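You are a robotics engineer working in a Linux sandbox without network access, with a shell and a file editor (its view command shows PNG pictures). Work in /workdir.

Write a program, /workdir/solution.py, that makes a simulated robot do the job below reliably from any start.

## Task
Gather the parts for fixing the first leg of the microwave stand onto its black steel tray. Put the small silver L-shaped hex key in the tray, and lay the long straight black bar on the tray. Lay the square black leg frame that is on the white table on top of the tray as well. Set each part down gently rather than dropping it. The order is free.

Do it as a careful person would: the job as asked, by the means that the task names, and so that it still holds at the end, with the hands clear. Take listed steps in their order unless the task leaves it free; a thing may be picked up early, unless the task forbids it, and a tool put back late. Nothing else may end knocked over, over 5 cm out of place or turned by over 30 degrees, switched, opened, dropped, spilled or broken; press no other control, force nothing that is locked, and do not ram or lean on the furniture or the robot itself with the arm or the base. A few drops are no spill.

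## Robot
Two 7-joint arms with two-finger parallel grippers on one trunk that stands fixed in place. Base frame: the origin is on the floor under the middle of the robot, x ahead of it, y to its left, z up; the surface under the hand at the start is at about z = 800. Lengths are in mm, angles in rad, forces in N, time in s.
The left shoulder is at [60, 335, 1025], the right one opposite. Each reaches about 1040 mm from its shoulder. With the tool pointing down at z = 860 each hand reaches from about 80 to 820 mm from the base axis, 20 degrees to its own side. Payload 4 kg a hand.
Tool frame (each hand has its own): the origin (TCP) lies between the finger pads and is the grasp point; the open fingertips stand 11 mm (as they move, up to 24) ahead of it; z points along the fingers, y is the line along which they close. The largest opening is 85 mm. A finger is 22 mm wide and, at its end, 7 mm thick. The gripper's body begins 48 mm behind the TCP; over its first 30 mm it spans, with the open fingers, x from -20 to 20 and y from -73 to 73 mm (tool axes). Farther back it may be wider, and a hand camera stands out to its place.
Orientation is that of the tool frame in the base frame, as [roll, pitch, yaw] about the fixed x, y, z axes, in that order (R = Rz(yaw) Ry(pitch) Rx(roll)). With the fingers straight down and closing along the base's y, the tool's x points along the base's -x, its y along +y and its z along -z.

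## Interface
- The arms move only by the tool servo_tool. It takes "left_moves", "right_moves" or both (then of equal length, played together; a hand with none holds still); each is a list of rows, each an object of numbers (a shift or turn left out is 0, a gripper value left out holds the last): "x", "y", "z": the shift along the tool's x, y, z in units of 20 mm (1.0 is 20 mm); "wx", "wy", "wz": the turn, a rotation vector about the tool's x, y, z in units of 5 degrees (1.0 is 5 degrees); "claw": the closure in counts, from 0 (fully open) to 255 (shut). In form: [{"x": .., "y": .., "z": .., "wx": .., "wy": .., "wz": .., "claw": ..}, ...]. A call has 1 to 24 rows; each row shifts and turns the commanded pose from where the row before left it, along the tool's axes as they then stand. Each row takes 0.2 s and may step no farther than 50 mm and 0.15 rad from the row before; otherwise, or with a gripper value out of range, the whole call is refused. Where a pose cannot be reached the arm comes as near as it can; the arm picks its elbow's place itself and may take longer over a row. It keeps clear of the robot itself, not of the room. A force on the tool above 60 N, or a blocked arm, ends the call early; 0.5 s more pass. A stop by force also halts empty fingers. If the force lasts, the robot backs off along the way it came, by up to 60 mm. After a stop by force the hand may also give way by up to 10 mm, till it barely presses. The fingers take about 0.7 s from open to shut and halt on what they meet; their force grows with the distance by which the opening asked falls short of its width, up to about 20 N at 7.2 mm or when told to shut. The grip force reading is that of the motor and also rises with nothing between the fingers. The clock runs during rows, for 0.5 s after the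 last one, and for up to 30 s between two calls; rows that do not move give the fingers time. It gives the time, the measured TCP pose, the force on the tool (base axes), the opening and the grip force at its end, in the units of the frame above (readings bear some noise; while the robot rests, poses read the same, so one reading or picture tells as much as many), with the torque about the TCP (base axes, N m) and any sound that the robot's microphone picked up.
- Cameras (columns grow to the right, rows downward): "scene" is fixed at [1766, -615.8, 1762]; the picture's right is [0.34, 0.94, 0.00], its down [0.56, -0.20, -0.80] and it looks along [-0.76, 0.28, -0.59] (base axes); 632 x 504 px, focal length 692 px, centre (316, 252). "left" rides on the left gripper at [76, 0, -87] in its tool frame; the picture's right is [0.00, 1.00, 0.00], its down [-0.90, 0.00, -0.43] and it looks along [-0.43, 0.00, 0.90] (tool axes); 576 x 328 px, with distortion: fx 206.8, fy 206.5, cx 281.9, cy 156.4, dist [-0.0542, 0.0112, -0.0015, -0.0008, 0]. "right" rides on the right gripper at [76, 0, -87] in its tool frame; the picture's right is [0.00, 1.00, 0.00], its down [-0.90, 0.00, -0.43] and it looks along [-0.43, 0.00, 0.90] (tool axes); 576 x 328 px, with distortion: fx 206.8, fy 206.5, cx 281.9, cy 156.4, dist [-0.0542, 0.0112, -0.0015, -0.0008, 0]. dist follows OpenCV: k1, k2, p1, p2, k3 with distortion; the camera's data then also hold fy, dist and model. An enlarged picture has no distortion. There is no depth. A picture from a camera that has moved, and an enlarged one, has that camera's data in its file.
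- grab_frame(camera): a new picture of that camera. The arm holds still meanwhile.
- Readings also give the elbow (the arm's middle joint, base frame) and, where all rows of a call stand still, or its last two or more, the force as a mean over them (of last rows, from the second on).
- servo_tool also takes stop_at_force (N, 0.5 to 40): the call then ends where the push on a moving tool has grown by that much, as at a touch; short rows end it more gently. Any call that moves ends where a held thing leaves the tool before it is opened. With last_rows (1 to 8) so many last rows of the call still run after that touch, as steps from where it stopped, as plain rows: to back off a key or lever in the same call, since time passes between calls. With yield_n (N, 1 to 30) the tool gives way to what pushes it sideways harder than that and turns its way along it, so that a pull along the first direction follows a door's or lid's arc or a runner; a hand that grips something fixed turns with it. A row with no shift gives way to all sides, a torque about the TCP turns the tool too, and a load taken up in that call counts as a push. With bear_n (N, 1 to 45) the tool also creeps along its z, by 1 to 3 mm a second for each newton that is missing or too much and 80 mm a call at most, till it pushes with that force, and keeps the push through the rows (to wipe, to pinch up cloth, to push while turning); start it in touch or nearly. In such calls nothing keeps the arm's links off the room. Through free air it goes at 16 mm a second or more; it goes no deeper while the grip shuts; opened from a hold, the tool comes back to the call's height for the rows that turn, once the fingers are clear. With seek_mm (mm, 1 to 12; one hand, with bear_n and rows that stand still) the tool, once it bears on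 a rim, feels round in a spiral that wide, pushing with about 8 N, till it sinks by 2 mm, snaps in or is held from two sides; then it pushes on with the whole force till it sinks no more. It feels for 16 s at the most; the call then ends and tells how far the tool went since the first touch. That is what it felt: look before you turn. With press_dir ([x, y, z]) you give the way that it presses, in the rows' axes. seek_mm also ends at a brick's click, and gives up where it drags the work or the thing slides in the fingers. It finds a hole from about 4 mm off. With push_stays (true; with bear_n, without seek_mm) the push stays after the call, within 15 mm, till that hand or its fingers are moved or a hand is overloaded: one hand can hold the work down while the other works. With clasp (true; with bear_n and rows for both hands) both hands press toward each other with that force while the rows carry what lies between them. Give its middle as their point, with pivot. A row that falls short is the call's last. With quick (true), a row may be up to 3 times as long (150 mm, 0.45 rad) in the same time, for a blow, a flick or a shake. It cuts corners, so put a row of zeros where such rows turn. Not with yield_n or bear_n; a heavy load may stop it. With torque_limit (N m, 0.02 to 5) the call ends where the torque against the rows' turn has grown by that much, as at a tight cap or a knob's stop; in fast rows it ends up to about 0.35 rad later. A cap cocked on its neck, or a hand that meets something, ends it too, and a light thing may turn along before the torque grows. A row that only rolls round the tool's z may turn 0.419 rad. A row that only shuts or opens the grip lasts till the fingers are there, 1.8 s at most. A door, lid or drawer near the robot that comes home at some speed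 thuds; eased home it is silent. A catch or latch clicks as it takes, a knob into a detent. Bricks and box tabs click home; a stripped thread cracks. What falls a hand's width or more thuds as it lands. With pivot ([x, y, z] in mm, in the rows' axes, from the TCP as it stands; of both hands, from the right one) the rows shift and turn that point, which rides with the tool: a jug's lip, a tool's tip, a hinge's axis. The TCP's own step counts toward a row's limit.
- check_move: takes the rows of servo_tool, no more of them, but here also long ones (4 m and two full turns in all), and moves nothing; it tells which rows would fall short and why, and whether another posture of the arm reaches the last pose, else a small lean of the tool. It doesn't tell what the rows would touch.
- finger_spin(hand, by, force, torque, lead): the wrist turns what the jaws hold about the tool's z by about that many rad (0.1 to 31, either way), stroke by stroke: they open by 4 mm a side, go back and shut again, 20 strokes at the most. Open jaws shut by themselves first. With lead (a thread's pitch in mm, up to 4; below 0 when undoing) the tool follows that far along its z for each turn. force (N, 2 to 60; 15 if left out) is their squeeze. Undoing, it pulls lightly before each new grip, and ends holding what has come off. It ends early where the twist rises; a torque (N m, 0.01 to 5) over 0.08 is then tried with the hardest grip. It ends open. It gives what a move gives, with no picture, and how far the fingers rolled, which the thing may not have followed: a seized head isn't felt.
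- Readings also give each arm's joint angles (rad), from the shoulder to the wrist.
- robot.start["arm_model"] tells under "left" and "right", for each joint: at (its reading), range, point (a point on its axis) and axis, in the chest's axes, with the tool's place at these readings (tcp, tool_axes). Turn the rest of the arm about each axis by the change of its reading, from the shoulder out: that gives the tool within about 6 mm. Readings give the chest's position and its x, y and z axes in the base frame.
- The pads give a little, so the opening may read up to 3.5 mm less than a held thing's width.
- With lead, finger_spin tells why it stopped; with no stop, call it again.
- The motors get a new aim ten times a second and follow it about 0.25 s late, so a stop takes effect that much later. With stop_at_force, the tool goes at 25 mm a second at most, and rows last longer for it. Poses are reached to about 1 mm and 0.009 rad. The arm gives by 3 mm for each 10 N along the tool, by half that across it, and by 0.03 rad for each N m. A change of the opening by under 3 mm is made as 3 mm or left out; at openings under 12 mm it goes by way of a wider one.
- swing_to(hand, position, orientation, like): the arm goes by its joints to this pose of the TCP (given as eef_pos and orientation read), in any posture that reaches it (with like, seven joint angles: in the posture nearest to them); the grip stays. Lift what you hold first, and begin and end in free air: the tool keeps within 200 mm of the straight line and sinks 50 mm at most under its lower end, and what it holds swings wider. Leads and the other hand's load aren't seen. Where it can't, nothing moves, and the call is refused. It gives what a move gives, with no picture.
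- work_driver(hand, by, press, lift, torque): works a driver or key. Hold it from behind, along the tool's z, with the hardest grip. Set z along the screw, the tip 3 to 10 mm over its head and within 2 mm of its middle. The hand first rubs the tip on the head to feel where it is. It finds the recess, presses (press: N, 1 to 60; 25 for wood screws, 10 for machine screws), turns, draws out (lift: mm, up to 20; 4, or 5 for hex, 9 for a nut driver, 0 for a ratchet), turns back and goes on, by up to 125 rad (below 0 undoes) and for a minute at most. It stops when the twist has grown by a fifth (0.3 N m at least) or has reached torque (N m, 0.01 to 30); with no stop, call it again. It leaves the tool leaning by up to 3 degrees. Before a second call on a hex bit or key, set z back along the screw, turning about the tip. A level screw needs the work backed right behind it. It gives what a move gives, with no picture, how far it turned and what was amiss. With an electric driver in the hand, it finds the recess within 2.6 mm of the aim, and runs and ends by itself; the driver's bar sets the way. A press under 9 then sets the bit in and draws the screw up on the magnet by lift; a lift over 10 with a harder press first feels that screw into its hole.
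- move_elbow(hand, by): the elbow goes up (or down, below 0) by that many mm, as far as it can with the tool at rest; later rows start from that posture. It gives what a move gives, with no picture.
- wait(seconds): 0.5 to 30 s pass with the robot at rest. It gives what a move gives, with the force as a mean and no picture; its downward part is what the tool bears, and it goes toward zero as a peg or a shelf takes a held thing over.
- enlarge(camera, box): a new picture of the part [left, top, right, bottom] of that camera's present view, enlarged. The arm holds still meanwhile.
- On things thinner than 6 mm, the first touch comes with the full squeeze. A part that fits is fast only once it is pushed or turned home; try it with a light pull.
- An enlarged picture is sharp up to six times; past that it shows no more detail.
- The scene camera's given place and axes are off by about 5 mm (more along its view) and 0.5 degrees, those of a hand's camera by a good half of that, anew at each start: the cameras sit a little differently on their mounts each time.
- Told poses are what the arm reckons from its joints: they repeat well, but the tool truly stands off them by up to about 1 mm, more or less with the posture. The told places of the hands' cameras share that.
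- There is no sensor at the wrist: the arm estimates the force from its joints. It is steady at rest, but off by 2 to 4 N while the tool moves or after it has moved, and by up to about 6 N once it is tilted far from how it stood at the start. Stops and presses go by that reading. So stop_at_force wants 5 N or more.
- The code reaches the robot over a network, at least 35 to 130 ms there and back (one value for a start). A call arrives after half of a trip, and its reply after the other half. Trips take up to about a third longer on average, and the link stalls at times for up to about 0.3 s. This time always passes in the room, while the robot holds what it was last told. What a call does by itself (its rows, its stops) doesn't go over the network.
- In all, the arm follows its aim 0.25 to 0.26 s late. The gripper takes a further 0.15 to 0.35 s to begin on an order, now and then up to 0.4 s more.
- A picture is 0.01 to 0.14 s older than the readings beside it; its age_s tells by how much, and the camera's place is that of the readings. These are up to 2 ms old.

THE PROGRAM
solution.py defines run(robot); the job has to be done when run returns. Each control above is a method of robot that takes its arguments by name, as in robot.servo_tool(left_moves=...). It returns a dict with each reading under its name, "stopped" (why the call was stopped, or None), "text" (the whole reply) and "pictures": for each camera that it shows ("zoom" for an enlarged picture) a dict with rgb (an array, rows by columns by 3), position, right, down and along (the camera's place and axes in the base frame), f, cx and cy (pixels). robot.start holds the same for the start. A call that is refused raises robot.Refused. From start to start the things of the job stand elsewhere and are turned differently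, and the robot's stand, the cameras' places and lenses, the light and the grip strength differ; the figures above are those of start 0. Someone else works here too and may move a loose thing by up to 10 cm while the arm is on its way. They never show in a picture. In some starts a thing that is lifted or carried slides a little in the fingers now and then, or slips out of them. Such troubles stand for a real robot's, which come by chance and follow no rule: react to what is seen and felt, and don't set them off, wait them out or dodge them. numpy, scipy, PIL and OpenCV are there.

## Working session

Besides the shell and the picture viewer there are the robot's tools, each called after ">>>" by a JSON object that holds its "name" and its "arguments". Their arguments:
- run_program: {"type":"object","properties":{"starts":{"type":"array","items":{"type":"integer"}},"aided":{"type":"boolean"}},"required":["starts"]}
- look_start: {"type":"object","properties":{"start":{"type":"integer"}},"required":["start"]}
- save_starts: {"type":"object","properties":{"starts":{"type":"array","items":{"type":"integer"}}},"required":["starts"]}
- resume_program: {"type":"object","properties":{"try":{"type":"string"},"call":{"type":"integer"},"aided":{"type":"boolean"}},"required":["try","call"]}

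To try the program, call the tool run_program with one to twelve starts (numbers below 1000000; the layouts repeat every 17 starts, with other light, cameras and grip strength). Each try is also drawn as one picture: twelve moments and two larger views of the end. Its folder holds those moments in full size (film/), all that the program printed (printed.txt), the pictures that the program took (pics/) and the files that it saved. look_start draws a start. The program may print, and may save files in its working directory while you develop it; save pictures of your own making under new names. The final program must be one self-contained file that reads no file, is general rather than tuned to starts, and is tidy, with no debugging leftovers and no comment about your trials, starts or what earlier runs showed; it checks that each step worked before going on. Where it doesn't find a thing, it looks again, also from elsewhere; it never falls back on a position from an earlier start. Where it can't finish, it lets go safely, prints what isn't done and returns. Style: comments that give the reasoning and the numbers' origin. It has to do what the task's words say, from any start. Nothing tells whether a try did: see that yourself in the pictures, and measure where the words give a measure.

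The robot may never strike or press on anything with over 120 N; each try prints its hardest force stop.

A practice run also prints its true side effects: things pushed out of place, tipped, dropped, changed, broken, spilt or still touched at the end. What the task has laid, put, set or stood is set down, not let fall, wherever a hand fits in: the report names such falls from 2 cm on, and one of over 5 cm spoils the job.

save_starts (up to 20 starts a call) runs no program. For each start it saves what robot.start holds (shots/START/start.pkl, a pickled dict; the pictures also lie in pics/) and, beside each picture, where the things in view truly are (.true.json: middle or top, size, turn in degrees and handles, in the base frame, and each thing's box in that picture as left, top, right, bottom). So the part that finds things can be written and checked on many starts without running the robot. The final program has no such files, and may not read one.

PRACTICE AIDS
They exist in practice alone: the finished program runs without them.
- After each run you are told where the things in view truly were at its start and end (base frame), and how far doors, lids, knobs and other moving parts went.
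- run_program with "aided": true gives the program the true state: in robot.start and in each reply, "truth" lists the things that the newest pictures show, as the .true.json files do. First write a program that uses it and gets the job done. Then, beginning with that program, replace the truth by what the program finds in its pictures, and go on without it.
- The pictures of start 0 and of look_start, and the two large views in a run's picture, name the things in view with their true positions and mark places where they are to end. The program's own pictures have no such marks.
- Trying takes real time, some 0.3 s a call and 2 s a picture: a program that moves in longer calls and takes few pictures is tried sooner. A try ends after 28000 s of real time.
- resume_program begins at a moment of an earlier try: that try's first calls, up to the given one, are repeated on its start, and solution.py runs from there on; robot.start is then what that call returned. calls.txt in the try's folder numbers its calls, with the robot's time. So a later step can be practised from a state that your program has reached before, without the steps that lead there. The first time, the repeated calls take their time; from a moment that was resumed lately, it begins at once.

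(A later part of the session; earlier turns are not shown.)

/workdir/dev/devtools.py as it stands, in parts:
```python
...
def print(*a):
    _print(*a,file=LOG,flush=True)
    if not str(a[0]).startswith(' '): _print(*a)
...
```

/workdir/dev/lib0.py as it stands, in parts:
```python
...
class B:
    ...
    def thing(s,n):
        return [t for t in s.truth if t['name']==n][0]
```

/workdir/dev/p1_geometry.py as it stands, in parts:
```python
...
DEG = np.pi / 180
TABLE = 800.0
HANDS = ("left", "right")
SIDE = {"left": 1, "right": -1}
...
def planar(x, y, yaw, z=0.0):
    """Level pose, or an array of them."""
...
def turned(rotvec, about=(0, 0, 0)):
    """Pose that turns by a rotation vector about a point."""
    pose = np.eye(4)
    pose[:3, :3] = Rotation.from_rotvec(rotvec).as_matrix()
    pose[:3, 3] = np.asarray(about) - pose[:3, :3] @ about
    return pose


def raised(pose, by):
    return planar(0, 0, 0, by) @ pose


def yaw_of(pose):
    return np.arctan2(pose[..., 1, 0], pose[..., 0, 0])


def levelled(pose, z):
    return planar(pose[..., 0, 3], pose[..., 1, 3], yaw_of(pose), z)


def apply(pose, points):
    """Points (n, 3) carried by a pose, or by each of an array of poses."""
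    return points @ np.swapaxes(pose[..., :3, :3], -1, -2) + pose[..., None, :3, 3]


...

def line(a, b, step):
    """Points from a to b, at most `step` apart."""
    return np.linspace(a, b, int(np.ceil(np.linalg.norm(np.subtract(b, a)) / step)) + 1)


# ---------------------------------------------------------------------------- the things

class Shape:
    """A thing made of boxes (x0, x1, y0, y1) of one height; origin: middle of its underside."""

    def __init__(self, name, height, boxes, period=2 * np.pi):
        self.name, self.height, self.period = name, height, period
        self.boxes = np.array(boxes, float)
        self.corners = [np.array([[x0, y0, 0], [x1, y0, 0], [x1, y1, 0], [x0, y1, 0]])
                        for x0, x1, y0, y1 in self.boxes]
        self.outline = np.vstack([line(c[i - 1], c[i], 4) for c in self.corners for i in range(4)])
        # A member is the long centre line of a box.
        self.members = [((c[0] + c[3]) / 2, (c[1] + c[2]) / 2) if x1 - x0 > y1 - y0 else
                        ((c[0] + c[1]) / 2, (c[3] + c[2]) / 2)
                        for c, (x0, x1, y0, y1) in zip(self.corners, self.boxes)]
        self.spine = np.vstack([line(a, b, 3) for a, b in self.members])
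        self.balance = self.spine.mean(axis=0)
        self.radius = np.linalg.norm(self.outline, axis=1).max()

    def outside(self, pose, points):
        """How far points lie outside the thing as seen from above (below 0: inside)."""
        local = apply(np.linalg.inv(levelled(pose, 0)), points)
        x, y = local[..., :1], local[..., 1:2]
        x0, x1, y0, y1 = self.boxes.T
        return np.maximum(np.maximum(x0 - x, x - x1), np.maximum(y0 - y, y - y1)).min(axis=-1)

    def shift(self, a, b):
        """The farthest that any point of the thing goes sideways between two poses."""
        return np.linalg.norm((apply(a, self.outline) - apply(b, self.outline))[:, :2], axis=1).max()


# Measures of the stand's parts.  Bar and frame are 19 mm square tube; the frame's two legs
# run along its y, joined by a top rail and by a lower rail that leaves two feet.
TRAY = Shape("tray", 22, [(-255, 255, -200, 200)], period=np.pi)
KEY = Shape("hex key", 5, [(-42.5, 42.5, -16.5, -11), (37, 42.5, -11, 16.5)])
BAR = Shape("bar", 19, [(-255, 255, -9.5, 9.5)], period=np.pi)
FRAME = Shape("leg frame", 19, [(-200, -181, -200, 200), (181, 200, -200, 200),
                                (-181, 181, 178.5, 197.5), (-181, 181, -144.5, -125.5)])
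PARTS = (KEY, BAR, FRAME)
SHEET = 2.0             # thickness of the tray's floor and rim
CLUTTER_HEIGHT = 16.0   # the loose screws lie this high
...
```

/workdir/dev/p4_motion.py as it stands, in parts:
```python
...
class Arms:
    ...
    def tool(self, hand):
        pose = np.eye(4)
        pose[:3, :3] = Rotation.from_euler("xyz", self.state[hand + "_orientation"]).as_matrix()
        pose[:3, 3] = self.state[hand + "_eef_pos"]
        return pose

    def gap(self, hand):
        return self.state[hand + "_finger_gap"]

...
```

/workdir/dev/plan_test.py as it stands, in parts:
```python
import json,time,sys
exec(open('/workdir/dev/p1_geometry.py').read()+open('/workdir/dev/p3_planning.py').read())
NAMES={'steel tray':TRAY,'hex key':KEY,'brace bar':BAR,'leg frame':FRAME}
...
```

```bash
cd /workdir; python3 -c "
import json,pickle
from PIL import Image
W=Image.new('RGB',(316*6,252*3))
for i,s in enumerate(range(101,118)):
    t=json.load(open(f'shots/{s}/pics/000_scene.true.json'))
    d=pickle.load(open(f'shots/{s}/start.pkl','rb'))
    print(s,s%17,d['pictures']['scene']['position'].round(),d['pictures']['scene']['f'],'dist' in d['pictures']['scene'],d['pictures']['left']['f'],[(x['name'][:3],x['centre'][:2],x['yaw']) for x in t['things'] if x['name'] in('hex key','leg frame')])
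    W.paste(Image.open(f'shots/{s}/pics/000_scene.png').resize((316,252),Image.LANCZOS),(316*(i%6),252*(i//6)))
W.save('pics/a.png')
"
```

```text
101 16 [  902. -1108.  1524.] 459.0 False 206.8 [('hex', [632.0, 406.0], -87.0), ('leg', [839.0, -503.0], 90.0)]
102 0 [1282. -477. 1832.] 491.0 False 206.8 [('hex', [534.0, 479.0], -80.0), ('leg', [679.0, -521.0], -11.0)]
103 1 [1309. -553. 1780.] 452.7 False 206.8 [('hex', [602.0, 490.0], 64.0), ('leg', [703.0, -543.0], 93.0)]
104 2 [1319. -140. 1938.] 466.1 False 206.8 [('hex', [336.0, 591.0], -80.0), ('leg', [664.0, -421.0], 24.0)]
105 3 [1325.  320. 1817.] 457.1 False 206.8 [('hex', [389.0, 574.0], 56.0), ('leg', [606.0, -450.0], -180.0)]
106 4 [ 909.  896. 1677.] 455.8 False 206.8 [('hex', [259.0, 454.0], -53.0), ('leg', [799.0, -439.0], 159.0)]
107 5 [1402.  206. 1756.] 462.0 False 206.8 [('hex', [706.0, 379.0], 160.0), ('leg', [880.0, -428.0], -91.0)]
108 6 [1291. -310. 1913.] 479.1 False 206.8 [('hex', [497.0, 534.0], 26.0), ('leg', [717.0, -491.0], 15.0)]
109 7 [1427.  349. 1627.] 415.2 False 206.8 [('hex', [551.0, 520.0], -28.0), ('leg', [635.0, -667.0], -89.0)]
110 8 [1234. -776. 1612.] 450.9 False 206.8 [('hex', [400.0, 405.0], 125.0), ('leg', [608.0, -533.0], 4.0)]
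111 9 [1542.  393. 2012.] 652.2 False 206.8 [('hex', [387.0, 384.0], -21.0), ('leg', [690.0, -426.0], 90.0)]
112 10 [ 802.  617. 1830.] 463.8 False 206.8 [('hex', [406.0, 450.0], 120.0), ('leg', [658.0, -596.0], -179.0)]
113 11 [1544.   37. 1574.] 407.8 False 206.8 [('hex', [684.0, 411.0], -116.0), ('leg', [688.0, -576.0], 172.0)]
114 12 [1195. -642. 1894.] 424.0 False 206.8 [('hex', [474.0, 347.0], 6.0), ('leg', [695.0, -517.0], -75.0)]
115 13 [1508.  -41. 1589.] 435.1 False 206.8 [('hex', [606.0, 464.0], 119.0), ('leg', [734.0, -416.0], 2.0)]
116 14 [  915. -1117.  1566.] 431.6 False 206.8 [('leg', [710.0, -532.0], 9.0)]
117 15 [1415.  414. 1648.] 428.9 False 206.8 [('hex', [534.0, 463.0], 67.0), ('leg', [703.0, -543.0], -165.0)]
```

View /workdir/pics/a.png

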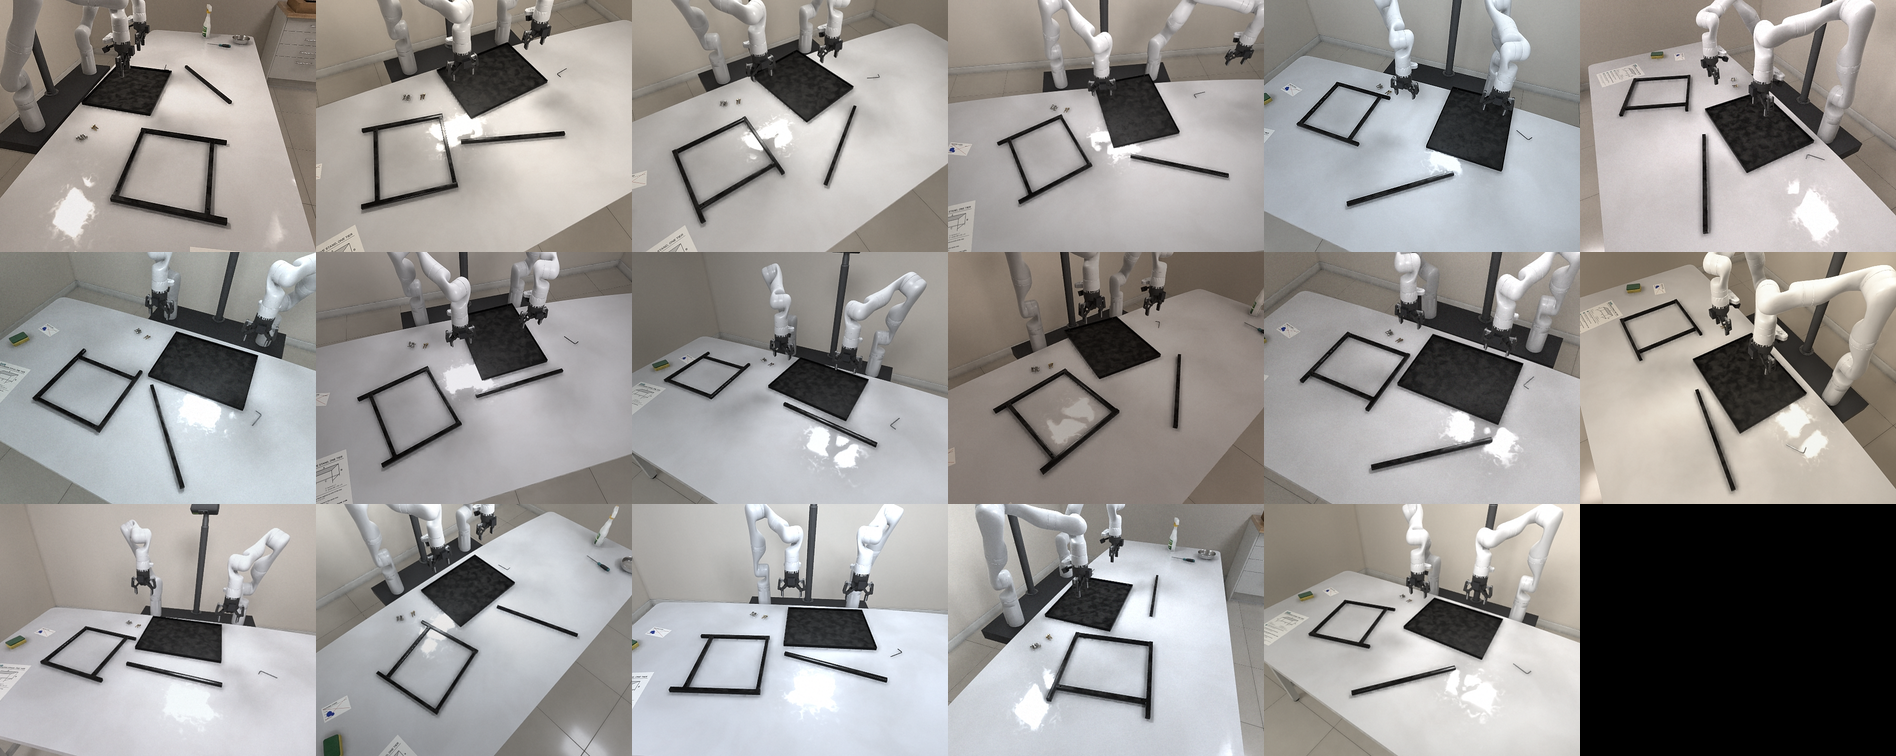

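```bash
cd /workdir; python3 - <<'EOF'
p='dev/p1_geometry.py'
s=open(p).read()
s=s[:s.index('# ---------------------------------------------------------------------------- the things')]
s+='''# ---------------------------------------------------------------------------- the things

TRAY, KEY, BAR, FRAME = "tray", "hex key", "bar", "leg frame"
RIM, SHEET = 22.0, 2.0  # the tray's height, and the thickness of its floor and walls
CLUTTER_HEIGHT = 16.0   # the loose screws lie this high


class Thing:
    """Boxes (x0, x1, y0, y1) of one height; the pose is that of the middle of the underside."""

    def __init__(self, name, height, boxes):
        self.name, self.height, self.pose = name, height, None
        self.reshape(np.array(boxes, float))

    def reshape(self, boxes):
        self.boxes = boxes
        self.corners = [np.array([[x0, y0, 0], [x1, y0, 0], [x1, y1, 0], [x0, y1, 0]])
                        for x0, x1, y0, y1 in boxes]
        self.outline = np.vstack([line(c[i - 1], c[i], 4) for c in self.corners for i in range(4)])
        # A member is the long centre line of a box.
        self.members = [((c[0] + c[3]) / 2, (c[1] + c[2]) / 2) if x1 - x0 > y1 - y0 else
                        ((c[0] + c[1]) / 2, (c[3] + c[2]) / 2)
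                        for c, (x0, x1, y0, y1) in zip(self.corners, boxes)]
        self.spine = np.vstack([line(a, b, 3) for a, b in self.members])
        self.balance = self.spine.mean(axis=0)
        self.radius = np.linalg.norm(self.outline, axis=1).max()

    def sides(self, length):
        """The outer contour in pieces of about this length: middles, spans, outward normals."""
        ends = [line(c[i - 1], c[i], length) for c in self.corners for i in range(4)]
        middles = np.vstack([(e[1:] + e[:-1]) / 2 for e in ends])
        spans = np.vstack([np.diff(e, axis=0) for e in ends])
        normals = unit(np.cross(spans, [0, 0, 1]))
        free = self.outside(middles + normals, np.eye(4)) > 0
        return middles[free], spans[free], normals[free]

    def outside(self, points, pose=None):
        """How far points lie outside the thing as seen from above (below 0: inside)."""
        local = apply(np.linalg.inv(levelled(self.pose if pose is None else pose, 0)), points)
        x, y = local[..., :1], local[..., 1:2]
        x0, x1, y0, y1 = self.boxes.T
        return np.maximum(np.maximum(x0 - x, x - x1), np.maximum(y0 - y, y - y1)).min(axis=-1)

    def shift(self, a, b):
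        """The farthest that any point of the thing goes sideways between two poses."""
        return np.linalg.norm((apply(a, self.outline) - apply(b, self.outline))[:, :2], axis=1).max()


class World:
    """The things of the job, with their measures, and where they are believed to be."""

    def __init__(self):
        self.tray = Thing(TRAY, RIM, [(-255, 255, -200, 200)])
        self.key = Thing(KEY, 5, [(-42.5, 42.5, -16.5, -11), (37, 42.5, -11, 16.5)])
        self.bar = Thing(BAR, 19, [(-255, 255, -9.5, 9.5)])
        # Two legs along y, joined by a top rail and by a lower rail that leaves two feet.
        self.frame = Thing(FRAME, 19, [(-200, -181, -200, 200), (181, 200, -200, 200),
                                       (-181, 181, 178.5, 197.5), (-181, 181, -144.5, -125.5)])
        self.parts = (self.key, self.bar, self.frame)
        self.stack = [self.tray, *self.parts]     # a later thing may lie on an earlier one
        self.clutter = np.zeros((0, 3))

    def put_on_top(self, thing):
        self.stack.remove(thing)
        self.stack.append(thing)

    def others(self, thing):
        return [other for other in self.stack if other is not thing and other.pose is not None]

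    def hurdles(self, thing):
        """Points along the top edges of everything else."""
        return np.vstack([self.clutter] + [apply(raised(other.pose, other.height), other.outline)
                                           for other in self.others(thing)])

    def ground(self, thing, points):
        """Height of what the thing would come down on at these points."""
        height = np.full(len(points), TABLE)
        for other in self.stack[:self.stack.index(thing)]:
            pose = other.pose
            if pose is None:
                continue
            outside = other.outside(points)
            if other is self.tray:
                top = TABLE + np.where(outside > -2 * SHEET, RIM, SHEET)
            else:
                top = pose[2, 3] + other.height - (points[:, :2] - pose[:2, 3]) @ pose[:2, 2] / pose[2, 2]
            height = np.where(outside <= 0, np.maximum(height, top), height)
        return height

    def rest(self, thing, pose):
        """How a thing settles there: its balance point as low as its supports allow."""
        pose = levelled(pose, 0)
        ground = self.ground(thing, apply(pose, thing.spine))
        if np.ptp(ground) == 0:
            return raised(pose, ground[0])
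        free = (None, None)
        height, slope_x, slope_y = linprog(
            [1, *thing.balance[:2]], -np.c_[np.ones(len(ground)), thing.spine[:, :2]], -ground,
            bounds=[free, free, (0, 0) if thing is self.bar else free]).x
        return raised(pose, height) @ turned([0, -np.arctan(slope_x), 0]) @ turned([np.arctan(slope_y), 0, 0])


'''
s=s.replace('''def line(a, b, step):''','''def unit(vectors):
    return vectors / np.linalg.norm(vectors, axis=-1, keepdims=True)


def line(a, b, step):''')
open(p,'w').write(s)
EOF
cat > dev/p2_vision.py <<'EOF'
# ---------------------------------------------------------------------------- pictures

CAMERAS = ("scene",) + HANDS
# How far each camera may sit off its told place (3 shifts) and axes (3 turns).
MOUNT_ERROR = np.array([[5, 5, 9] + [0.5 * DEG] * 3] + 2 * [[2, 2, 3] + [0.3 * DEG] * 3]).ravel()
# The arm, from its model: shoulder to elbow, elbow to wrist, wrist to TCP.
UPPER_ARM, FOREARM, HAND_LENGTH = 421.0, 314.0, 309.5
SHOULDER = {hand: np.array([60.0, 335.0 * SIDE[hand], 1025.0]) for hand in HANDS}
TIP, FINGER_WIDTH, FINGER_THICKNESS = 24.0, 22.0, 7.0
# Brightness is taken as a logarithm, so that black on black shows; the offset tames the grain.
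BLACK_LEVEL = 12.0
BRIGHT = np.log(85 + BLACK_LEVEL)   # the dimmest table is lighter, the tray's floor darker


def tool_pose(readings, hand):
    pose = np.eye(4)
    pose[:3, :3] = Rotation.from_euler("xyz", readings[hand + "_orientation"]).as_matrix()
    pose[:3, 3] = readings[hand + "_eef_pos"]
    return pose


def block(*ranges):
    return np.array(list(product(*ranges)), float)


def robot_solids(readings, camera):
    """Convex lumps (as their corner points) that enclose both arms, to mask them in pictures."""
    ball = unit(np.delete(block(*[(-1, 0, 1)] * 3), 13, axis=0))
    solids = []
    for hand in HANDS:
        tool, half = tool_pose(readings, hand), readings[hand + "_finger_gap"] / 2
        tip = TIP - 13 * (half / 42.5) ** 3
        pad = block((-13, 13), (half - 2, half + 14), (tip - 40, tip + 2))
        links = np.vstack([block((-17, 17), (half - 1, half + 30), (tip - 38,)),
                           block((-21, 21), (min(half, 12), 76), (-62, -90))])
        lumps = [lump * [1, side, 1] for lump in (pad, links) for side in (1, -1)]
        lumps.append(block((-22, 22), (-45, 45), (-110, -52)))
        if hand != camera:
            lumps.append(block((0, 100), (-28, 28), (-125, -70)))
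            joints = [*apply(tool, np.array([[0, 0, -105], [0, 0, -HAND_LENGTH]])),
                      readings[hand + "_elbow"], SHOULDER[hand]]
            solids += [np.vstack([a + 56 * ball, b + 56 * ball]) for a, b in zip(joints, joints[1:])]
        solids += [apply(tool, lump) for lump in lumps]
    return solids


def thing_solids(thing, margin):
    """Lumps that enclose a thing; of the tray only the walls, as parts show on its floor."""
    ends = thing.corners
    if thing.name == TRAY:
        ends = [ends[0][[i - 1, i]] for i in range(4)]
    pad = block((-margin, margin), (-margin, margin), (0, thing.height))
    return [apply(thing.pose, (points[:, None] + pad).reshape(-1, 3)) for points in ends]


class View:
    """A picture without distortion, its camera, and where the robot covers it."""

    def __init__(self, camera, picture, readings, mounts):
        self.lens = np.array([[picture["f"], 0, picture["cx"] - 0.5],
                              [0, picture.get("fy", picture["f"]), picture["cy"] - 0.5], [0, 0, 1]])
        grey = np.asarray(picture["rgb"], np.float32).mean(axis=2)
        if "dist" in picture:
            grey = cv2.undistort(grey, self.lens, np.asarray(picture["dist"], float))
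        self.shade = np.log(cv2.GaussianBlur(grey, (0, 0), 0.7) + BLACK_LEVEL)
        self.told = np.eye(4)
        self.told[:3] = np.transpose([picture[key] for key in ("right", "down", "along", "position")])
        self.columns = slice(6 * CAMERAS.index(camera), 6 * CAMERAS.index(camera) + 6)
        self.mounts = mounts
        self.robot = self.cover(robot_solids(readings, camera))

    def camera(self, mounts=None):
        error = (self.mounts if mounts is None else mounts)[self.columns]
        return self.told @ planar(error[0], error[1], 0, error[2]) @ turned(error[3:])

    def project(self, points, mounts=None):
        """Pixels of points; those behind the camera end up far outside the picture."""
        rays = apply(np.linalg.inv(self.camera(mounts)), points)
        rays[..., 2] = np.maximum(rays[..., 2], 5)
        return (rays / rays[..., 2:]) @ self.lens[:2].T

    def pixel_size(self, points):
        return np.linalg.norm(points - self.told[:3, 3], axis=-1) / self.lens[0, 0]

    def cover(self, solids):
        mask = np.zeros(self.shade.shape, np.uint8)
        for points in solids:
            if ((points - self.told[:3, 3]) @ self.told[:3, 2]).max() > 5:
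                cv2.fillConvexPoly(mask, cv2.convexHull(self.project(points).astype(np.int32)), 1)
        return mask

    def hidden(self, things, margin=5):
        return self.robot | self.cover([solid for thing in things for solid in thing_solids(thing, margin)])

    def top_view(self, plane, half, cell, hidden):
        """The picture laid onto a plane (rows along its y), and where that is really seen."""
        steps = np.arange(-half, half + 1) * cell
        x, y = np.meshgrid(steps, steps)
        pixels = self.project(apply(plane, np.dstack([x, y, 0 * x])))
        blur = max(0.4 * cell / self.pixel_size(plane[:3, 3]), 0.3)
        return sample(cv2.GaussianBlur(self.shade, (0, 0), blur), pixels), sample(1.0 - hidden, pixels) > 0.99


def sample(image, pixels):
    return ndimage.map_coordinates(image, [pixels[..., 1], pixels[..., 0]], order=1)


def clear(contrast, halfway):
    """0 for no step in brightness, 1 for an unmistakable one."""
    return contrast**2 / (contrast**2 + halfway**2)


def edge_heights(thing):
    """Heights of the edges that outline a thing; the key's hexagon is narrower at top and foot."""
    return (1.4, 3.6) if thing.name == KEY else (0, thing.height)


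def search(thing, view, hidden, around, reach, turn):
    """Rough poses within `reach` and `turn` of a pose where the thing's contour matches edges."""
    cell = (1.3 if thing.name == KEY else 3.0) * (1.6 if reach > 300 else 1)
    size = int(thing.radius / cell) + 2
    half = size + int(reach / cell)
    steps = np.arange(-half, half + 1) * cell
    eye = apply(np.linalg.inv(around), view.told[None, :3, 3])[0]
    to_eye = (eye[0] - steps) + 1j * (eye[1] - steps[:, None])

    # Edges as complex numbers: `lines` of either polarity (so with a doubled angle), and
    # `rises` from dark to bright.  The side toward the camera is outlined by its lower edge.
    lines = rises = 0
    for height, facing in zip(edge_heights(thing), (1, -1)):
        shade, seen = view.top_view(around @ planar(0, 0, 0, height), half, cell, hidden)
        along_y, along_x = np.gradient(shade)
        step = 2 * (along_x + 1j * along_y) * ndimage.binary_erosion(seen)
        direction = step / (abs(step) + 1e-9)
        lines = lines + clear(abs(step), 0.2) * direction**2 / 2
        outlines = (facing * (direction * to_eye.conj()).real > 0) & (ndimage.maximum_filter(shade, 5) > BRIGHT)
        rises = rises + clear(abs(step), 0.25 if thing.name == KEY else 0.6) * direction * outlines
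    edges = cv2.GaussianBlur(np.float32(np.dstack([lines.real, lines.imag, rises.real, rises.imag])), (0, 0), 1.1)

    middles, _, normals = thing.sides(cell)
    found = []
    for yaw in np.linspace(-turn, turn, int(turn * size / 1.3) + 1):
        points = apply(planar(0, 0, yaw), middles) / cell + size
        out = (normals[:, 0] + 1j * normals[:, 1]) * np.exp(1j * yaw)
        template = np.zeros((2 * size + 1, 2 * size + 1, 4), np.float32)
        np.add.at(template, tuple(np.rint(points[:, 1::-1]).astype(int).T),
                  np.transpose([(out**2).real, (out**2).imag, out.real, out.imag]))
        _, score, _, (column, row) = cv2.minMaxLoc(cv2.matchTemplate(edges, template, cv2.TM_CCORR))
        found.append((score, steps[column + size], steps[row + size], yaw))
    poses = []
    for score, *place in sorted(found, reverse=True):
        pose = around @ planar(*place)
        if score > 0 and len(poses) < 3 and all(thing.shift(pose, other) > 12 * cell for other in poses):
            poses.append(pose)
    return poses


class Contour:
    """The steps in brightness across each visible piece of a thing's contour in one view."""

    def __init__(self, thing, pose, view, hidden, mounts, width):
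        camera = view.camera(mounts)
        middles, spans, normals = thing.sides(min(thing.radius / 4, 30))
        low, high = edge_heights(thing)
        to_eye = apply(np.linalg.inv(pose), camera[None, :3, 3]) - middles
        middles[:, 2] = np.where((to_eye * normals).sum(axis=1) > 0, low, high)
        points, spans, normals = apply(pose, middles), spans @ pose[:3, :3].T, normals @ pose[:3, :3].T
        rays = points - camera[:3, 3]
        across = unit(np.cross(spans, rays))
        across *= np.sign((across * normals).sum(axis=1, keepdims=True))

        self.offsets = np.linspace(-width, width, 25)
        pixel = view.pixel_size(points)
        lag = np.maximum(1.3 * pixel, max(width / 12, 0.8))
        shifts = self.offsets[:, None] + np.multiply.outer(lag, [-1, 1])[:, None]
        strips = points[:, None] + np.linspace(-0.4, 0.4, 7)[:, None] * spans[:, None]
        # Axes: piece, offset, inside or outside, place along the piece.
        pixels = view.project(strips[:, None, None] + shifts[..., None, None] * across[:, None, None, None], mounts)
        shade = sample(view.shade, pixels).mean(axis=3)
        free = sample(1.0 - hidden, pixels).min(axis=(2, 3)) > 0.99
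        seen = free[:, 8:17].all(axis=1)

        rise = (shade[..., 1] - shade[..., 0]) * free
        self.on_bright = (shade[:, -1, 1] > BRIGHT)[seen]
        # On the table a thing is always the darker side; on the tray it can be either.
        self.steps = np.where(self.on_bright[:, None], np.maximum(rise[seen], 0), abs(rise[seen]))
        self.shares = np.linalg.norm(spans, axis=1)[seen] / np.linalg.norm(spans, axis=1).sum()
        self.noise = np.hypot(0.8, pixel[seen])
        # What shifts an edge across itself: the thing's x, y and yaw, and the camera's mount.
        slopes = np.zeros((len(points), len(mounts)))
        slopes[:, view.columns] = -np.c_[across @ camera[:3, :3], np.cross(rays, across) @ camera[:3, :3]]
        self.slopes = np.c_[across[:, :2], np.cross(points - pose[:3, 3], across)[:, 2], slopes][seen]

    def evidence(self, halfway):
        """For each piece, +1 for a clear edge, down to -1 where one is plainly missing."""
        step = self.steps[:, 6:19].max(axis=1)
        return np.where(self.on_bright, 2 * clear(step, halfway) - 1, 1.4 * clear(step, 0.14) - 0.4)


@dataclass
class Fit:
    pose: np.ndarray
    boxes: np.ndarray
    mounts: np.ndarray
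    covariance: np.ndarray
    seen: float     # share of the contour in sight, summed over the views
    score: float    # evidence along that much contour

    def convincing(self):
        return self.score > 0.2 and self.score > 0.3 * self.seen


def fit(thing, pose, views, masks, world, mounts, covariance, widths):
    """Draw the thing's pose, and with it the cameras' mounts, onto the edges in all views."""
    prior = np.zeros((3 + len(mounts),) * 2)
    prior[:3, :3] = np.diag(1 / np.array([30, 30, 0.3]) ** 2)
    prior[3:, 3:] = np.linalg.inv(covariance)
    known, information = mounts, prior
    for width in widths:
        pose = world.rest(thing, pose)
        contours = [Contour(thing, pose, view, mask, mounts, width) for view, mask in zip(views, masks)]
        slopes, steps, noise = (np.concatenate([getattr(c, name) for c in contours])
                                for name in ("slopes", "steps", "noise"))
        offsets, change = contours[0].offsets, np.zeros(len(prior))
        # Each piece is drawn to the steps near it, through a window that narrows.
        for window in width * np.array([0.8, 0.5, 0.35, 0.25]):
            miss = offsets - (slopes @ change)[:, None]
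            pull = steps**2 * np.exp(-0.5 * (miss / np.maximum(window, noise)[:, None]) ** 2)
            target = pull @ offsets / (pull.sum(axis=1) + 1e-12)
            weight = clear(np.sqrt(pull.max(axis=1)), 0.25) / (4 * noise**2)
            information = prior + slopes.T * weight @ slopes
            change = np.linalg.solve(information, slopes.T @ (weight * target) + prior[:, 3:] @ (known - mounts))
        pose = planar(*pose[:2, 3] + change[:2], yaw_of(pose) + change[2])
        mounts = mounts + change[3:]
    pose = world.rest(thing, pose)
    contours = [Contour(thing, pose, view, mask, mounts, widths[-1]) for view, mask in zip(views, masks)]
    halfway = 0.12 if thing.name == KEY else 0.35
    return Fit(pose, thing.boxes, mounts, np.linalg.inv(information)[3:, 3:],
               sum(c.shares.sum() for c in contours), sum(c.shares @ c.evidence(halfway) for c in contours))


class Finder:
    """Finds things in views, and learns how the cameras really sit from where they agree."""

    def __init__(self, world):
        self.world = world
        self.mounts = np.zeros(len(MOUNT_ERROR))
        self.covariance = np.diag(MOUNT_ERROR**2)

    def best_fit(self, thing, views, around, reach, turn, widths=None):
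        """The best-supported pose near `around`; the key may lie either side up."""
        masks = [view.hidden(self.world.others(thing)) for view in views]
        widths = widths or ((6, 3, 2) if thing.name == KEY else (14, 7, 4))
        faces = [thing.boxes]
        if thing.name == KEY:
            faces.insert(0, thing.boxes[:, [0, 1, 3, 2]] * [1, 1, -1, -1])
        fits = []
        for boxes in faces:
            thing.reshape(boxes)
            starts = [around] + [pose for view, mask in zip(views, masks) if reach
                                 for pose in search(thing, view, mask, around, reach, turn)]
            fits += [fit(thing, pose, views, masks, self.world, self.mounts, self.covariance, widths)
                     for pose in starts]
        self.fits = fits  #DEV
        return max(fits, key=lambda found: found.score - 0.01 * self.surprise(found))

    def surprise(self, found):
        """How far a fit had to bend the cameras' mounts, in variances."""
        change = found.mounts - self.mounts
        return change @ np.linalg.solve(self.covariance, change)

    def accept(self, thing, found):
        if not found.convincing():
            return False
        thing.reshape(found.boxes)
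        thing.pose = found.pose
        # Only a clear fit of something flat on the table says anything sure about the cameras.
        if found.score > 0.75 * found.seen and found.pose[2, 3] == TABLE:
            self.mounts[:] = found.mounts
            self.covariance = found.covariance + np.diag((0.08 * MOUNT_ERROR) ** 2)
        return True


EOF
cat > dev/vlib.py <<'EOF'
import pickle,json,glob,sys,time
exec(open('/workdir/dev/p1_geometry.py').read()+open('/workdir/dev/p2_vision.py').read())
np.set_printoptions(precision=1,suppress=True,linewidth=200)
cv2.setNumThreads(1)
TN={'steel tray':'tray','hex key':'key','brace bar':'bar','leg frame':'frame'}
def true_poses(tr):
    return {TN[t['name']]:planar(*t['centre'][:2],t['yaw']*DEG,TABLE) for t in tr if t['name'] in TN}
def load(f):
    d=pickle.load(open(f,'rb'))
    for p in d['pics'].values(): p['rgb']=cv2.imdecode(p['rgb'],1)
    return d
def err(thing,pose,true):
    per=np.pi if thing.name in (TRAY,BAR) else 2*np.pi
    d=np.linalg.inv(levelled(true,0))@pose
    return np.r_[d[:2,3],((yaw_of(pose)-yaw_of(true)+per/2)%per-per/2)/DEG]
def overlay(view,things,mask=None,poses=None):
    im=cv2.cvtColor(np.uint8(np.clip((view.shade-2.5)/3.1*255,0,255)),cv2.COLOR_GRAY2BGR)
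    m=view.robot if mask is None else mask
    im[m>0,0]=np.minimum(255,im[m>0,0].astype(int)+70); im[m>0,2]=im[m>0,2]*0.75
    for k,t in enumerate(things):
        pose=t.pose if poses is None else poses[k]
        if pose is None: continue
        for z,c in ((t.height,(0,0,255)),):
            for u,v in view.project(apply(pose@planar(0,0,0,z),t.sides(8 if t.name==KEY else 20)[0])):
                if 0<=u<700 and 0<=v<600: cv2.circle(im,(int(round(u)),int(round(v))),1,c,-1)
    return im
def sheet(ims,f,cols=3):
    h=max(i.shape[0] for i in ims); w=max(i.shape[1] for i in ims)
    ims=[np.pad(i,((0,h-i.shape[0]),(0,w-i.shape[1]),(0,0))) for i in ims]
    while len(ims)%cols: ims.append(ims[0]*0)
    cv2.imwrite(f,np.vstack([np.hstack(ims[i:i+cols]) for i in range(0,len(ims),cols)]))
EOF
cat > dev/t_start.py <<'EOF'
exec(open('/workdir/dev/vlib.py').read())
for s in sys.argv[1:]:
    d=pickle.load(open(f'/workdir/shots/{s}/start.pkl','rb'))
    T=true_poses(json.load(open(f'/workdir/shots/{int(s)%17}/pics/000_scene.true.json'))['things'])
    w=World(); F=Finder(w); t0=time.time()
    V=[View(c,d['pictures'][c],d,F.mounts) for c in CAMERAS]
    o=f'{s:>4}'
    for n in ('tray','frame','bar'):
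        th=getattr(w,n); f=F.best_fit(th,V[:1],planar(650,0,0,TABLE),850,np.pi if n=='frame' else np.pi/2); th.pose=f.pose
        o+=f' {n[0]} {np.hypot(*err(th,f.pose,T[n])[:2]):.0f} {f.score:.2f}/{f.seen:.2f}'
    o+=' ||'
    for n in ('tray','frame','bar'):
        th=getattr(w,n); f=F.best_fit(th,V,th.pose,0,0,(40,20,10,4) if n=='tray' else (20,10,4)); F.accept(th,f)
        o+=f' {n[0]} {err(th,f.pose,T[n])} {f.score:.2f}/{f.seen:.2f}'
    print(o,'%.0fs'%(time.time()-t0),flush=True)
sheet([overlay(v,w.stack) for v in V],'/workdir/pics/a.png')
EOF
OMP_NUM_THREADS=1 python3 dev/t_start.py 1 101 0
```

```text
   1 t 18 0.82/0.94 f 17 0.81/1.00 b 18 0.83/1.00 || t [ 4.6  1.2 -0.3] 1.56/1.81 f [-3.4 -0.1 -0.3] 1.32/1.63 b [-1.7  2.  -0.4] 1.26/1.52 5s
 101 t 27 0.78/0.89 f 8 0.82/1.00 b 20 0.89/1.00 || t [2.  3.4 0.3] 1.45/1.63 f [-0.1 -0.4 -0.4] 1.10/1.36 b [-2.2  2.4  0.1] 1.13/1.28 5s
   0 t 20 0.88/1.00 f 3 0.78/1.00 b 6 0.88/1.00 || t [-2.3  4.6  0.5] 1.75/1.95 f [ 1.6 -3.2 -0.3] 1.25/1.58 b [-2.  -0.   0.5] 1.67/1.93 5s
```

View /workdir/pics/a.png

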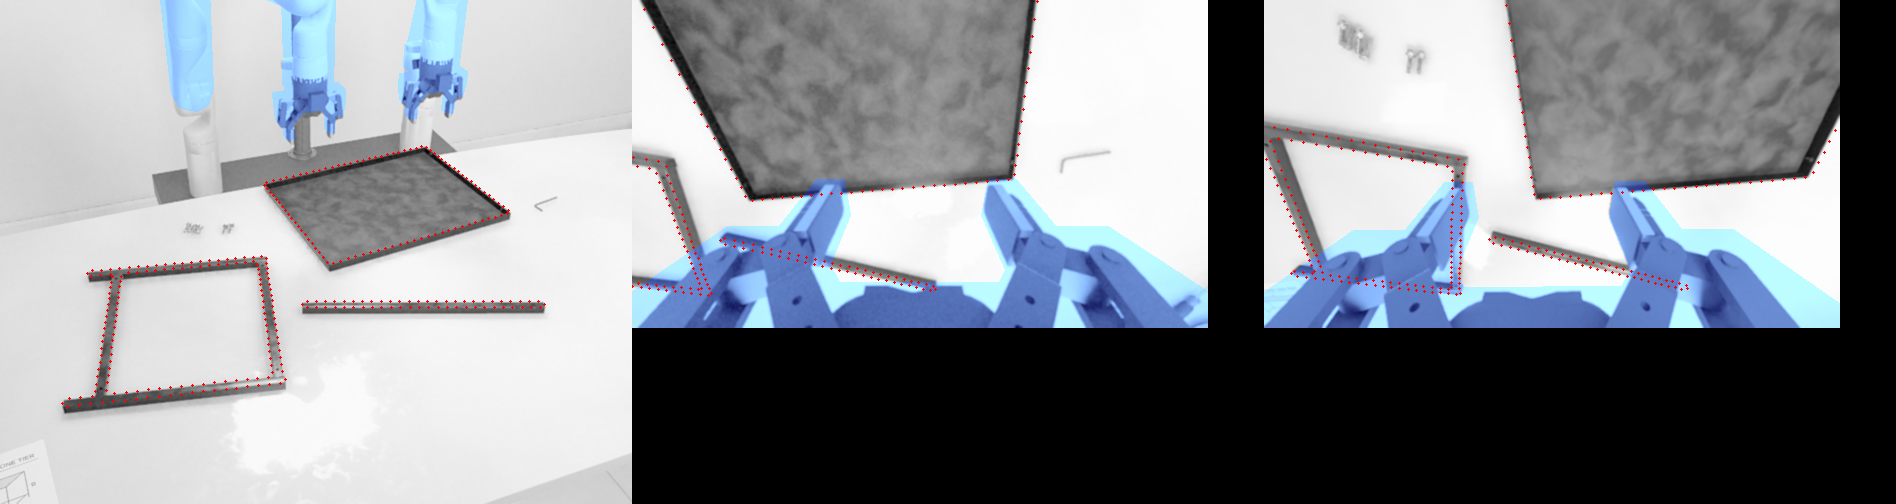

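```bash
cd /workdir/dev && ls -la && cat p1_geometry.py
```

```text
total 104
drwxr-xr-x 2 agent agent  4096 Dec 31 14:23 .
drwxr-xr-x 7 agent agent  4096 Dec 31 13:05 ..
-rw-r--r-- 1 agent agent  1219 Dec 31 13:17 devtools.py
-rw-r--r-- 1 agent agent  1741 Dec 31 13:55 keytest.py
-rw-r--r-- 1 agent agent  1885 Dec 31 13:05 lib0.py
-rw-r--r-- 1 agent agent   325 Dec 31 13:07 mont.py
-rw-r--r-- 1 agent agent  8196 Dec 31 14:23 p1_geometry.py
-rw-r--r-- 1 agent agent  2140 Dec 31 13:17 p2_aided.py
-rw-r--r-- 1 agent agent 14497 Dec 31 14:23 p2_vision.py
-rw-r--r-- 1 agent agent 14333 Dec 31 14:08 p3_planning.py
-rw-r--r-- 1 agent agent 12776 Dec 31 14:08 p4_motion.py
-rw-r--r-- 1 agent agent  2012 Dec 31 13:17 plan_test.py
-rw-r--r-- 1 agent agent   598 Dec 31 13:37 showlook.py
-rw-r--r-- 1 agent agent   941 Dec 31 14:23 t_start.py
-rw-r--r-- 1 agent agent  1668 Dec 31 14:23 vlib.py
"""Gather the hex key, the brace bar and the leg frame onto the steel tray.

The key goes in first and the bar after it, along a diagonal (it is as long as the tray, so
it fits no other way).  The frame is as wide as the tray, so it is laid across the rim last.
At 9 N it twists out of level in one gripper, so both hands carry it.  A part that lies too
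far off to be lifted at its balance point is first drawn nearer.

Things are found by fitting their known shapes to edges in the pictures.  Each part is looked
at again before the fingers shut and after it is let go, and is taken again if it is not in
its place.  Poses are 4 x 4 matrices in the base frame; lengths are in mm, angles in rad.
"""
from dataclasses import dataclass
from itertools import islice, product

import cv2
import numpy as np
from scipy import ndimage
from scipy.optimize import linprog
from scipy.spatial import cKDTree
from scipy.spatial.transform import Rotation

DEG = np.pi / 180
TABLE = 800.0
HANDS = ("left", "right")
SIDE = {"left": 1, "right": -1}


# ---------------------------------------------------------------------------- poses

def wrap(angle):
    return (angle + np.pi) % (2 * np.pi) - np.pi


def planar(x, y, yaw, z=0.0):
    """Level pose, or an array of them."""
    x, y, yaw, z = np.broadcast_arrays(x, y, yaw, z)
    pose = np.zeros(x.shape + (4, 4))
    pose[..., 0, 0] = pose[..., 1, 1] = np.cos(yaw)
    pose[..., 1, 0], pose[..., 0, 1] = np.sin(yaw), -np.sin(yaw)
    pose[..., 0, 3], pose[..., 1, 3], pose[..., 2, 3] = x, y, z
    pose[..., 2, 2] = pose[..., 3, 3] = 1
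    return pose


def turned(rotvec, about=(0, 0, 0)):
    """Pose that turns by a rotation vector about a point."""
    pose = np.eye(4)
    pose[:3, :3] = Rotation.from_rotvec(rotvec).as_matrix()
    pose[:3, 3] = np.asarray(about) - pose[:3, :3] @ about
    return pose


def raised(pose, by):
    return planar(0, 0, 0, by) @ pose


def yaw_of(pose):
    return np.arctan2(pose[..., 1, 0], pose[..., 0, 0])


def levelled(pose, z):
    return planar(pose[..., 0, 3], pose[..., 1, 3], yaw_of(pose), z)


def apply(pose, points):
    """Points (n, 3) carried by a pose, or by each of an array of poses."""
    return points @ np.swapaxes(pose[..., :3, :3], -1, -2) + pose[..., None, :3, 3]


def between(start, end, shares, turn=None):
    """Poses on the straight way from start to end; `turn` is the turn about the vertical."""
    if turn is None:
        turn = wrap(yaw_of(end) - yaw_of(start))
    shares = np.asarray(shares, float)
    rest = Rotation.from_matrix((planar(0, 0, turn) @ start)[:3, :3].T @ end[:3, :3]).as_rotvec()
    poses = planar(0, 0, turn * shares) @ start
    poses[:, :3, :3] = poses[:, :3, :3] @ Rotation.from_rotvec(np.outer(shares, rest)).as_matrix()
    poses[:, :3, 3] = start[:3, 3] + np.outer(shares, end[:3, 3] - start[:3, 3])
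    return poses


def unit(vectors):
    return vectors / np.linalg.norm(vectors, axis=-1, keepdims=True)


def line(a, b, step):
    """Points from a to b, at most `step` apart."""
    return np.linspace(a, b, int(np.ceil(np.linalg.norm(np.subtract(b, a)) / step)) + 1)


# ---------------------------------------------------------------------------- the things

TRAY, KEY, BAR, FRAME = "tray", "hex key", "bar", "leg frame"
RIM, SHEET = 22.0, 2.0  # the tray's height, and the thickness of its floor and walls
CLUTTER_HEIGHT = 16.0   # the loose screws lie this high


class Thing:
    """Boxes (x0, x1, y0, y1) of one height; the pose is that of the middle of the underside."""

    def __init__(self, name, height, boxes):
        self.name, self.height, self.pose = name, height, None
        self.reshape(np.array(boxes, float))

    def reshape(self, boxes):
        self.boxes = boxes
        self.corners = [np.array([[x0, y0, 0], [x1, y0, 0], [x1, y1, 0], [x0, y1, 0]])
                        for x0, x1, y0, y1 in boxes]
        self.outline = np.vstack([line(c[i - 1], c[i], 4) for c in self.corners for i in range(4)])
        # A member is the long centre line of a box.
        self.members = [((c[0] + c[3]) / 2, (c[1] + c[2]) / 2) if x1 - x0 > y1 - y0 else
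                        ((c[0] + c[1]) / 2, (c[3] + c[2]) / 2)
                        for c, (x0, x1, y0, y1) in zip(self.corners, boxes)]
        self.spine = np.vstack([line(a, b, 3) for a, b in self.members])
        self.balance = self.spine.mean(axis=0)
        self.radius = np.linalg.norm(self.outline, axis=1).max()

    def sides(self, length):
        """The outer contour in pieces of about this length: middles, spans, outward normals."""
        ends = [line(c[i - 1], c[i], length) for c in self.corners for i in range(4)]
        middles = np.vstack([(e[1:] + e[:-1]) / 2 for e in ends])
        spans = np.vstack([np.diff(e, axis=0) for e in ends])
        normals = unit(np.cross(spans, [0, 0, 1]))
        free = self.outside(middles + normals, np.eye(4)) > 0
        return middles[free], spans[free], normals[free]

    def outside(self, points, pose=None):
        """How far points lie outside the thing as seen from above (below 0: inside)."""
        local = apply(np.linalg.inv(levelled(self.pose if pose is None else pose, 0)), points)
        x, y = local[..., :1], local[..., 1:2]
        x0, x1, y0, y1 = self.boxes.T
        return np.maximum(np.maximum(x0 - x, x - x1), np.maximum(y0 - y, y - y1)).min(axis=-1)

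    def shift(self, a, b):
        """The farthest that any point of the thing goes sideways between two poses."""
        return np.linalg.norm((apply(a, self.outline) - apply(b, self.outline))[:, :2], axis=1).max()


class World:
    """The things of the job, with their measures, and where they are believed to be."""

    def __init__(self):
        self.tray = Thing(TRAY, RIM, [(-255, 255, -200, 200)])
        self.key = Thing(KEY, 5, [(-42.5, 42.5, -16.5, -11), (37, 42.5, -11, 16.5)])
        self.bar = Thing(BAR, 19, [(-255, 255, -9.5, 9.5)])
        # Two legs along y, joined by a top rail and by a lower rail that leaves two feet.
        self.frame = Thing(FRAME, 19, [(-200, -181, -200, 200), (181, 200, -200, 200),
                                       (-181, 181, 178.5, 197.5), (-181, 181, -144.5, -125.5)])
        self.parts = (self.key, self.bar, self.frame)
        self.stack = [self.tray, *self.parts]     # a later thing may lie on an earlier one
        self.clutter = np.zeros((0, 3))

    def put_on_top(self, thing):
        self.stack.remove(thing)
        self.stack.append(thing)

    def others(self, thing):
        return [other for other in self.stack if other is not thing and other.pose is not None]

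    def hurdles(self, thing):
        """Points along the top edges of everything else."""
        return np.vstack([self.clutter] + [apply(raised(other.pose, other.height), other.outline)
                                           for other in self.others(thing)])

    def ground(self, thing, points):
        """Height of what the thing would come down on at these points."""
        height = np.full(len(points), TABLE)
        for other in self.stack[:self.stack.index(thing)]:
            pose = other.pose
            if pose is None:
                continue
            outside = other.outside(points)
            if other is self.tray:
                top = TABLE + np.where(outside > -2 * SHEET, RIM, SHEET)
            else:
                top = pose[2, 3] + other.height - (points[:, :2] - pose[:2, 3]) @ pose[:2, 2] / pose[2, 2]
            height = np.where(outside <= 0, np.maximum(height, top), height)
        return height

    def rest(self, thing, pose):
        """How a thing settles there: its balance point as low as its supports allow."""
        pose = levelled(pose, 0)
        ground = self.ground(thing, apply(pose, thing.spine))
        if np.ptp(ground) == 0:
            return raised(pose, ground[0])
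        free = (None, None)
        height, slope_x, slope_y = linprog(
            [1, *thing.balance[:2]], -np.c_[np.ones(len(ground)), thing.spine[:, :2]], -ground,
            bounds=[free, free, (0, 0) if thing is self.bar else free]).x
        return raised(pose, height) @ turned([0, -np.arctan(slope_x), 0]) @ turned([np.arctan(slope_y), 0, 0])
```

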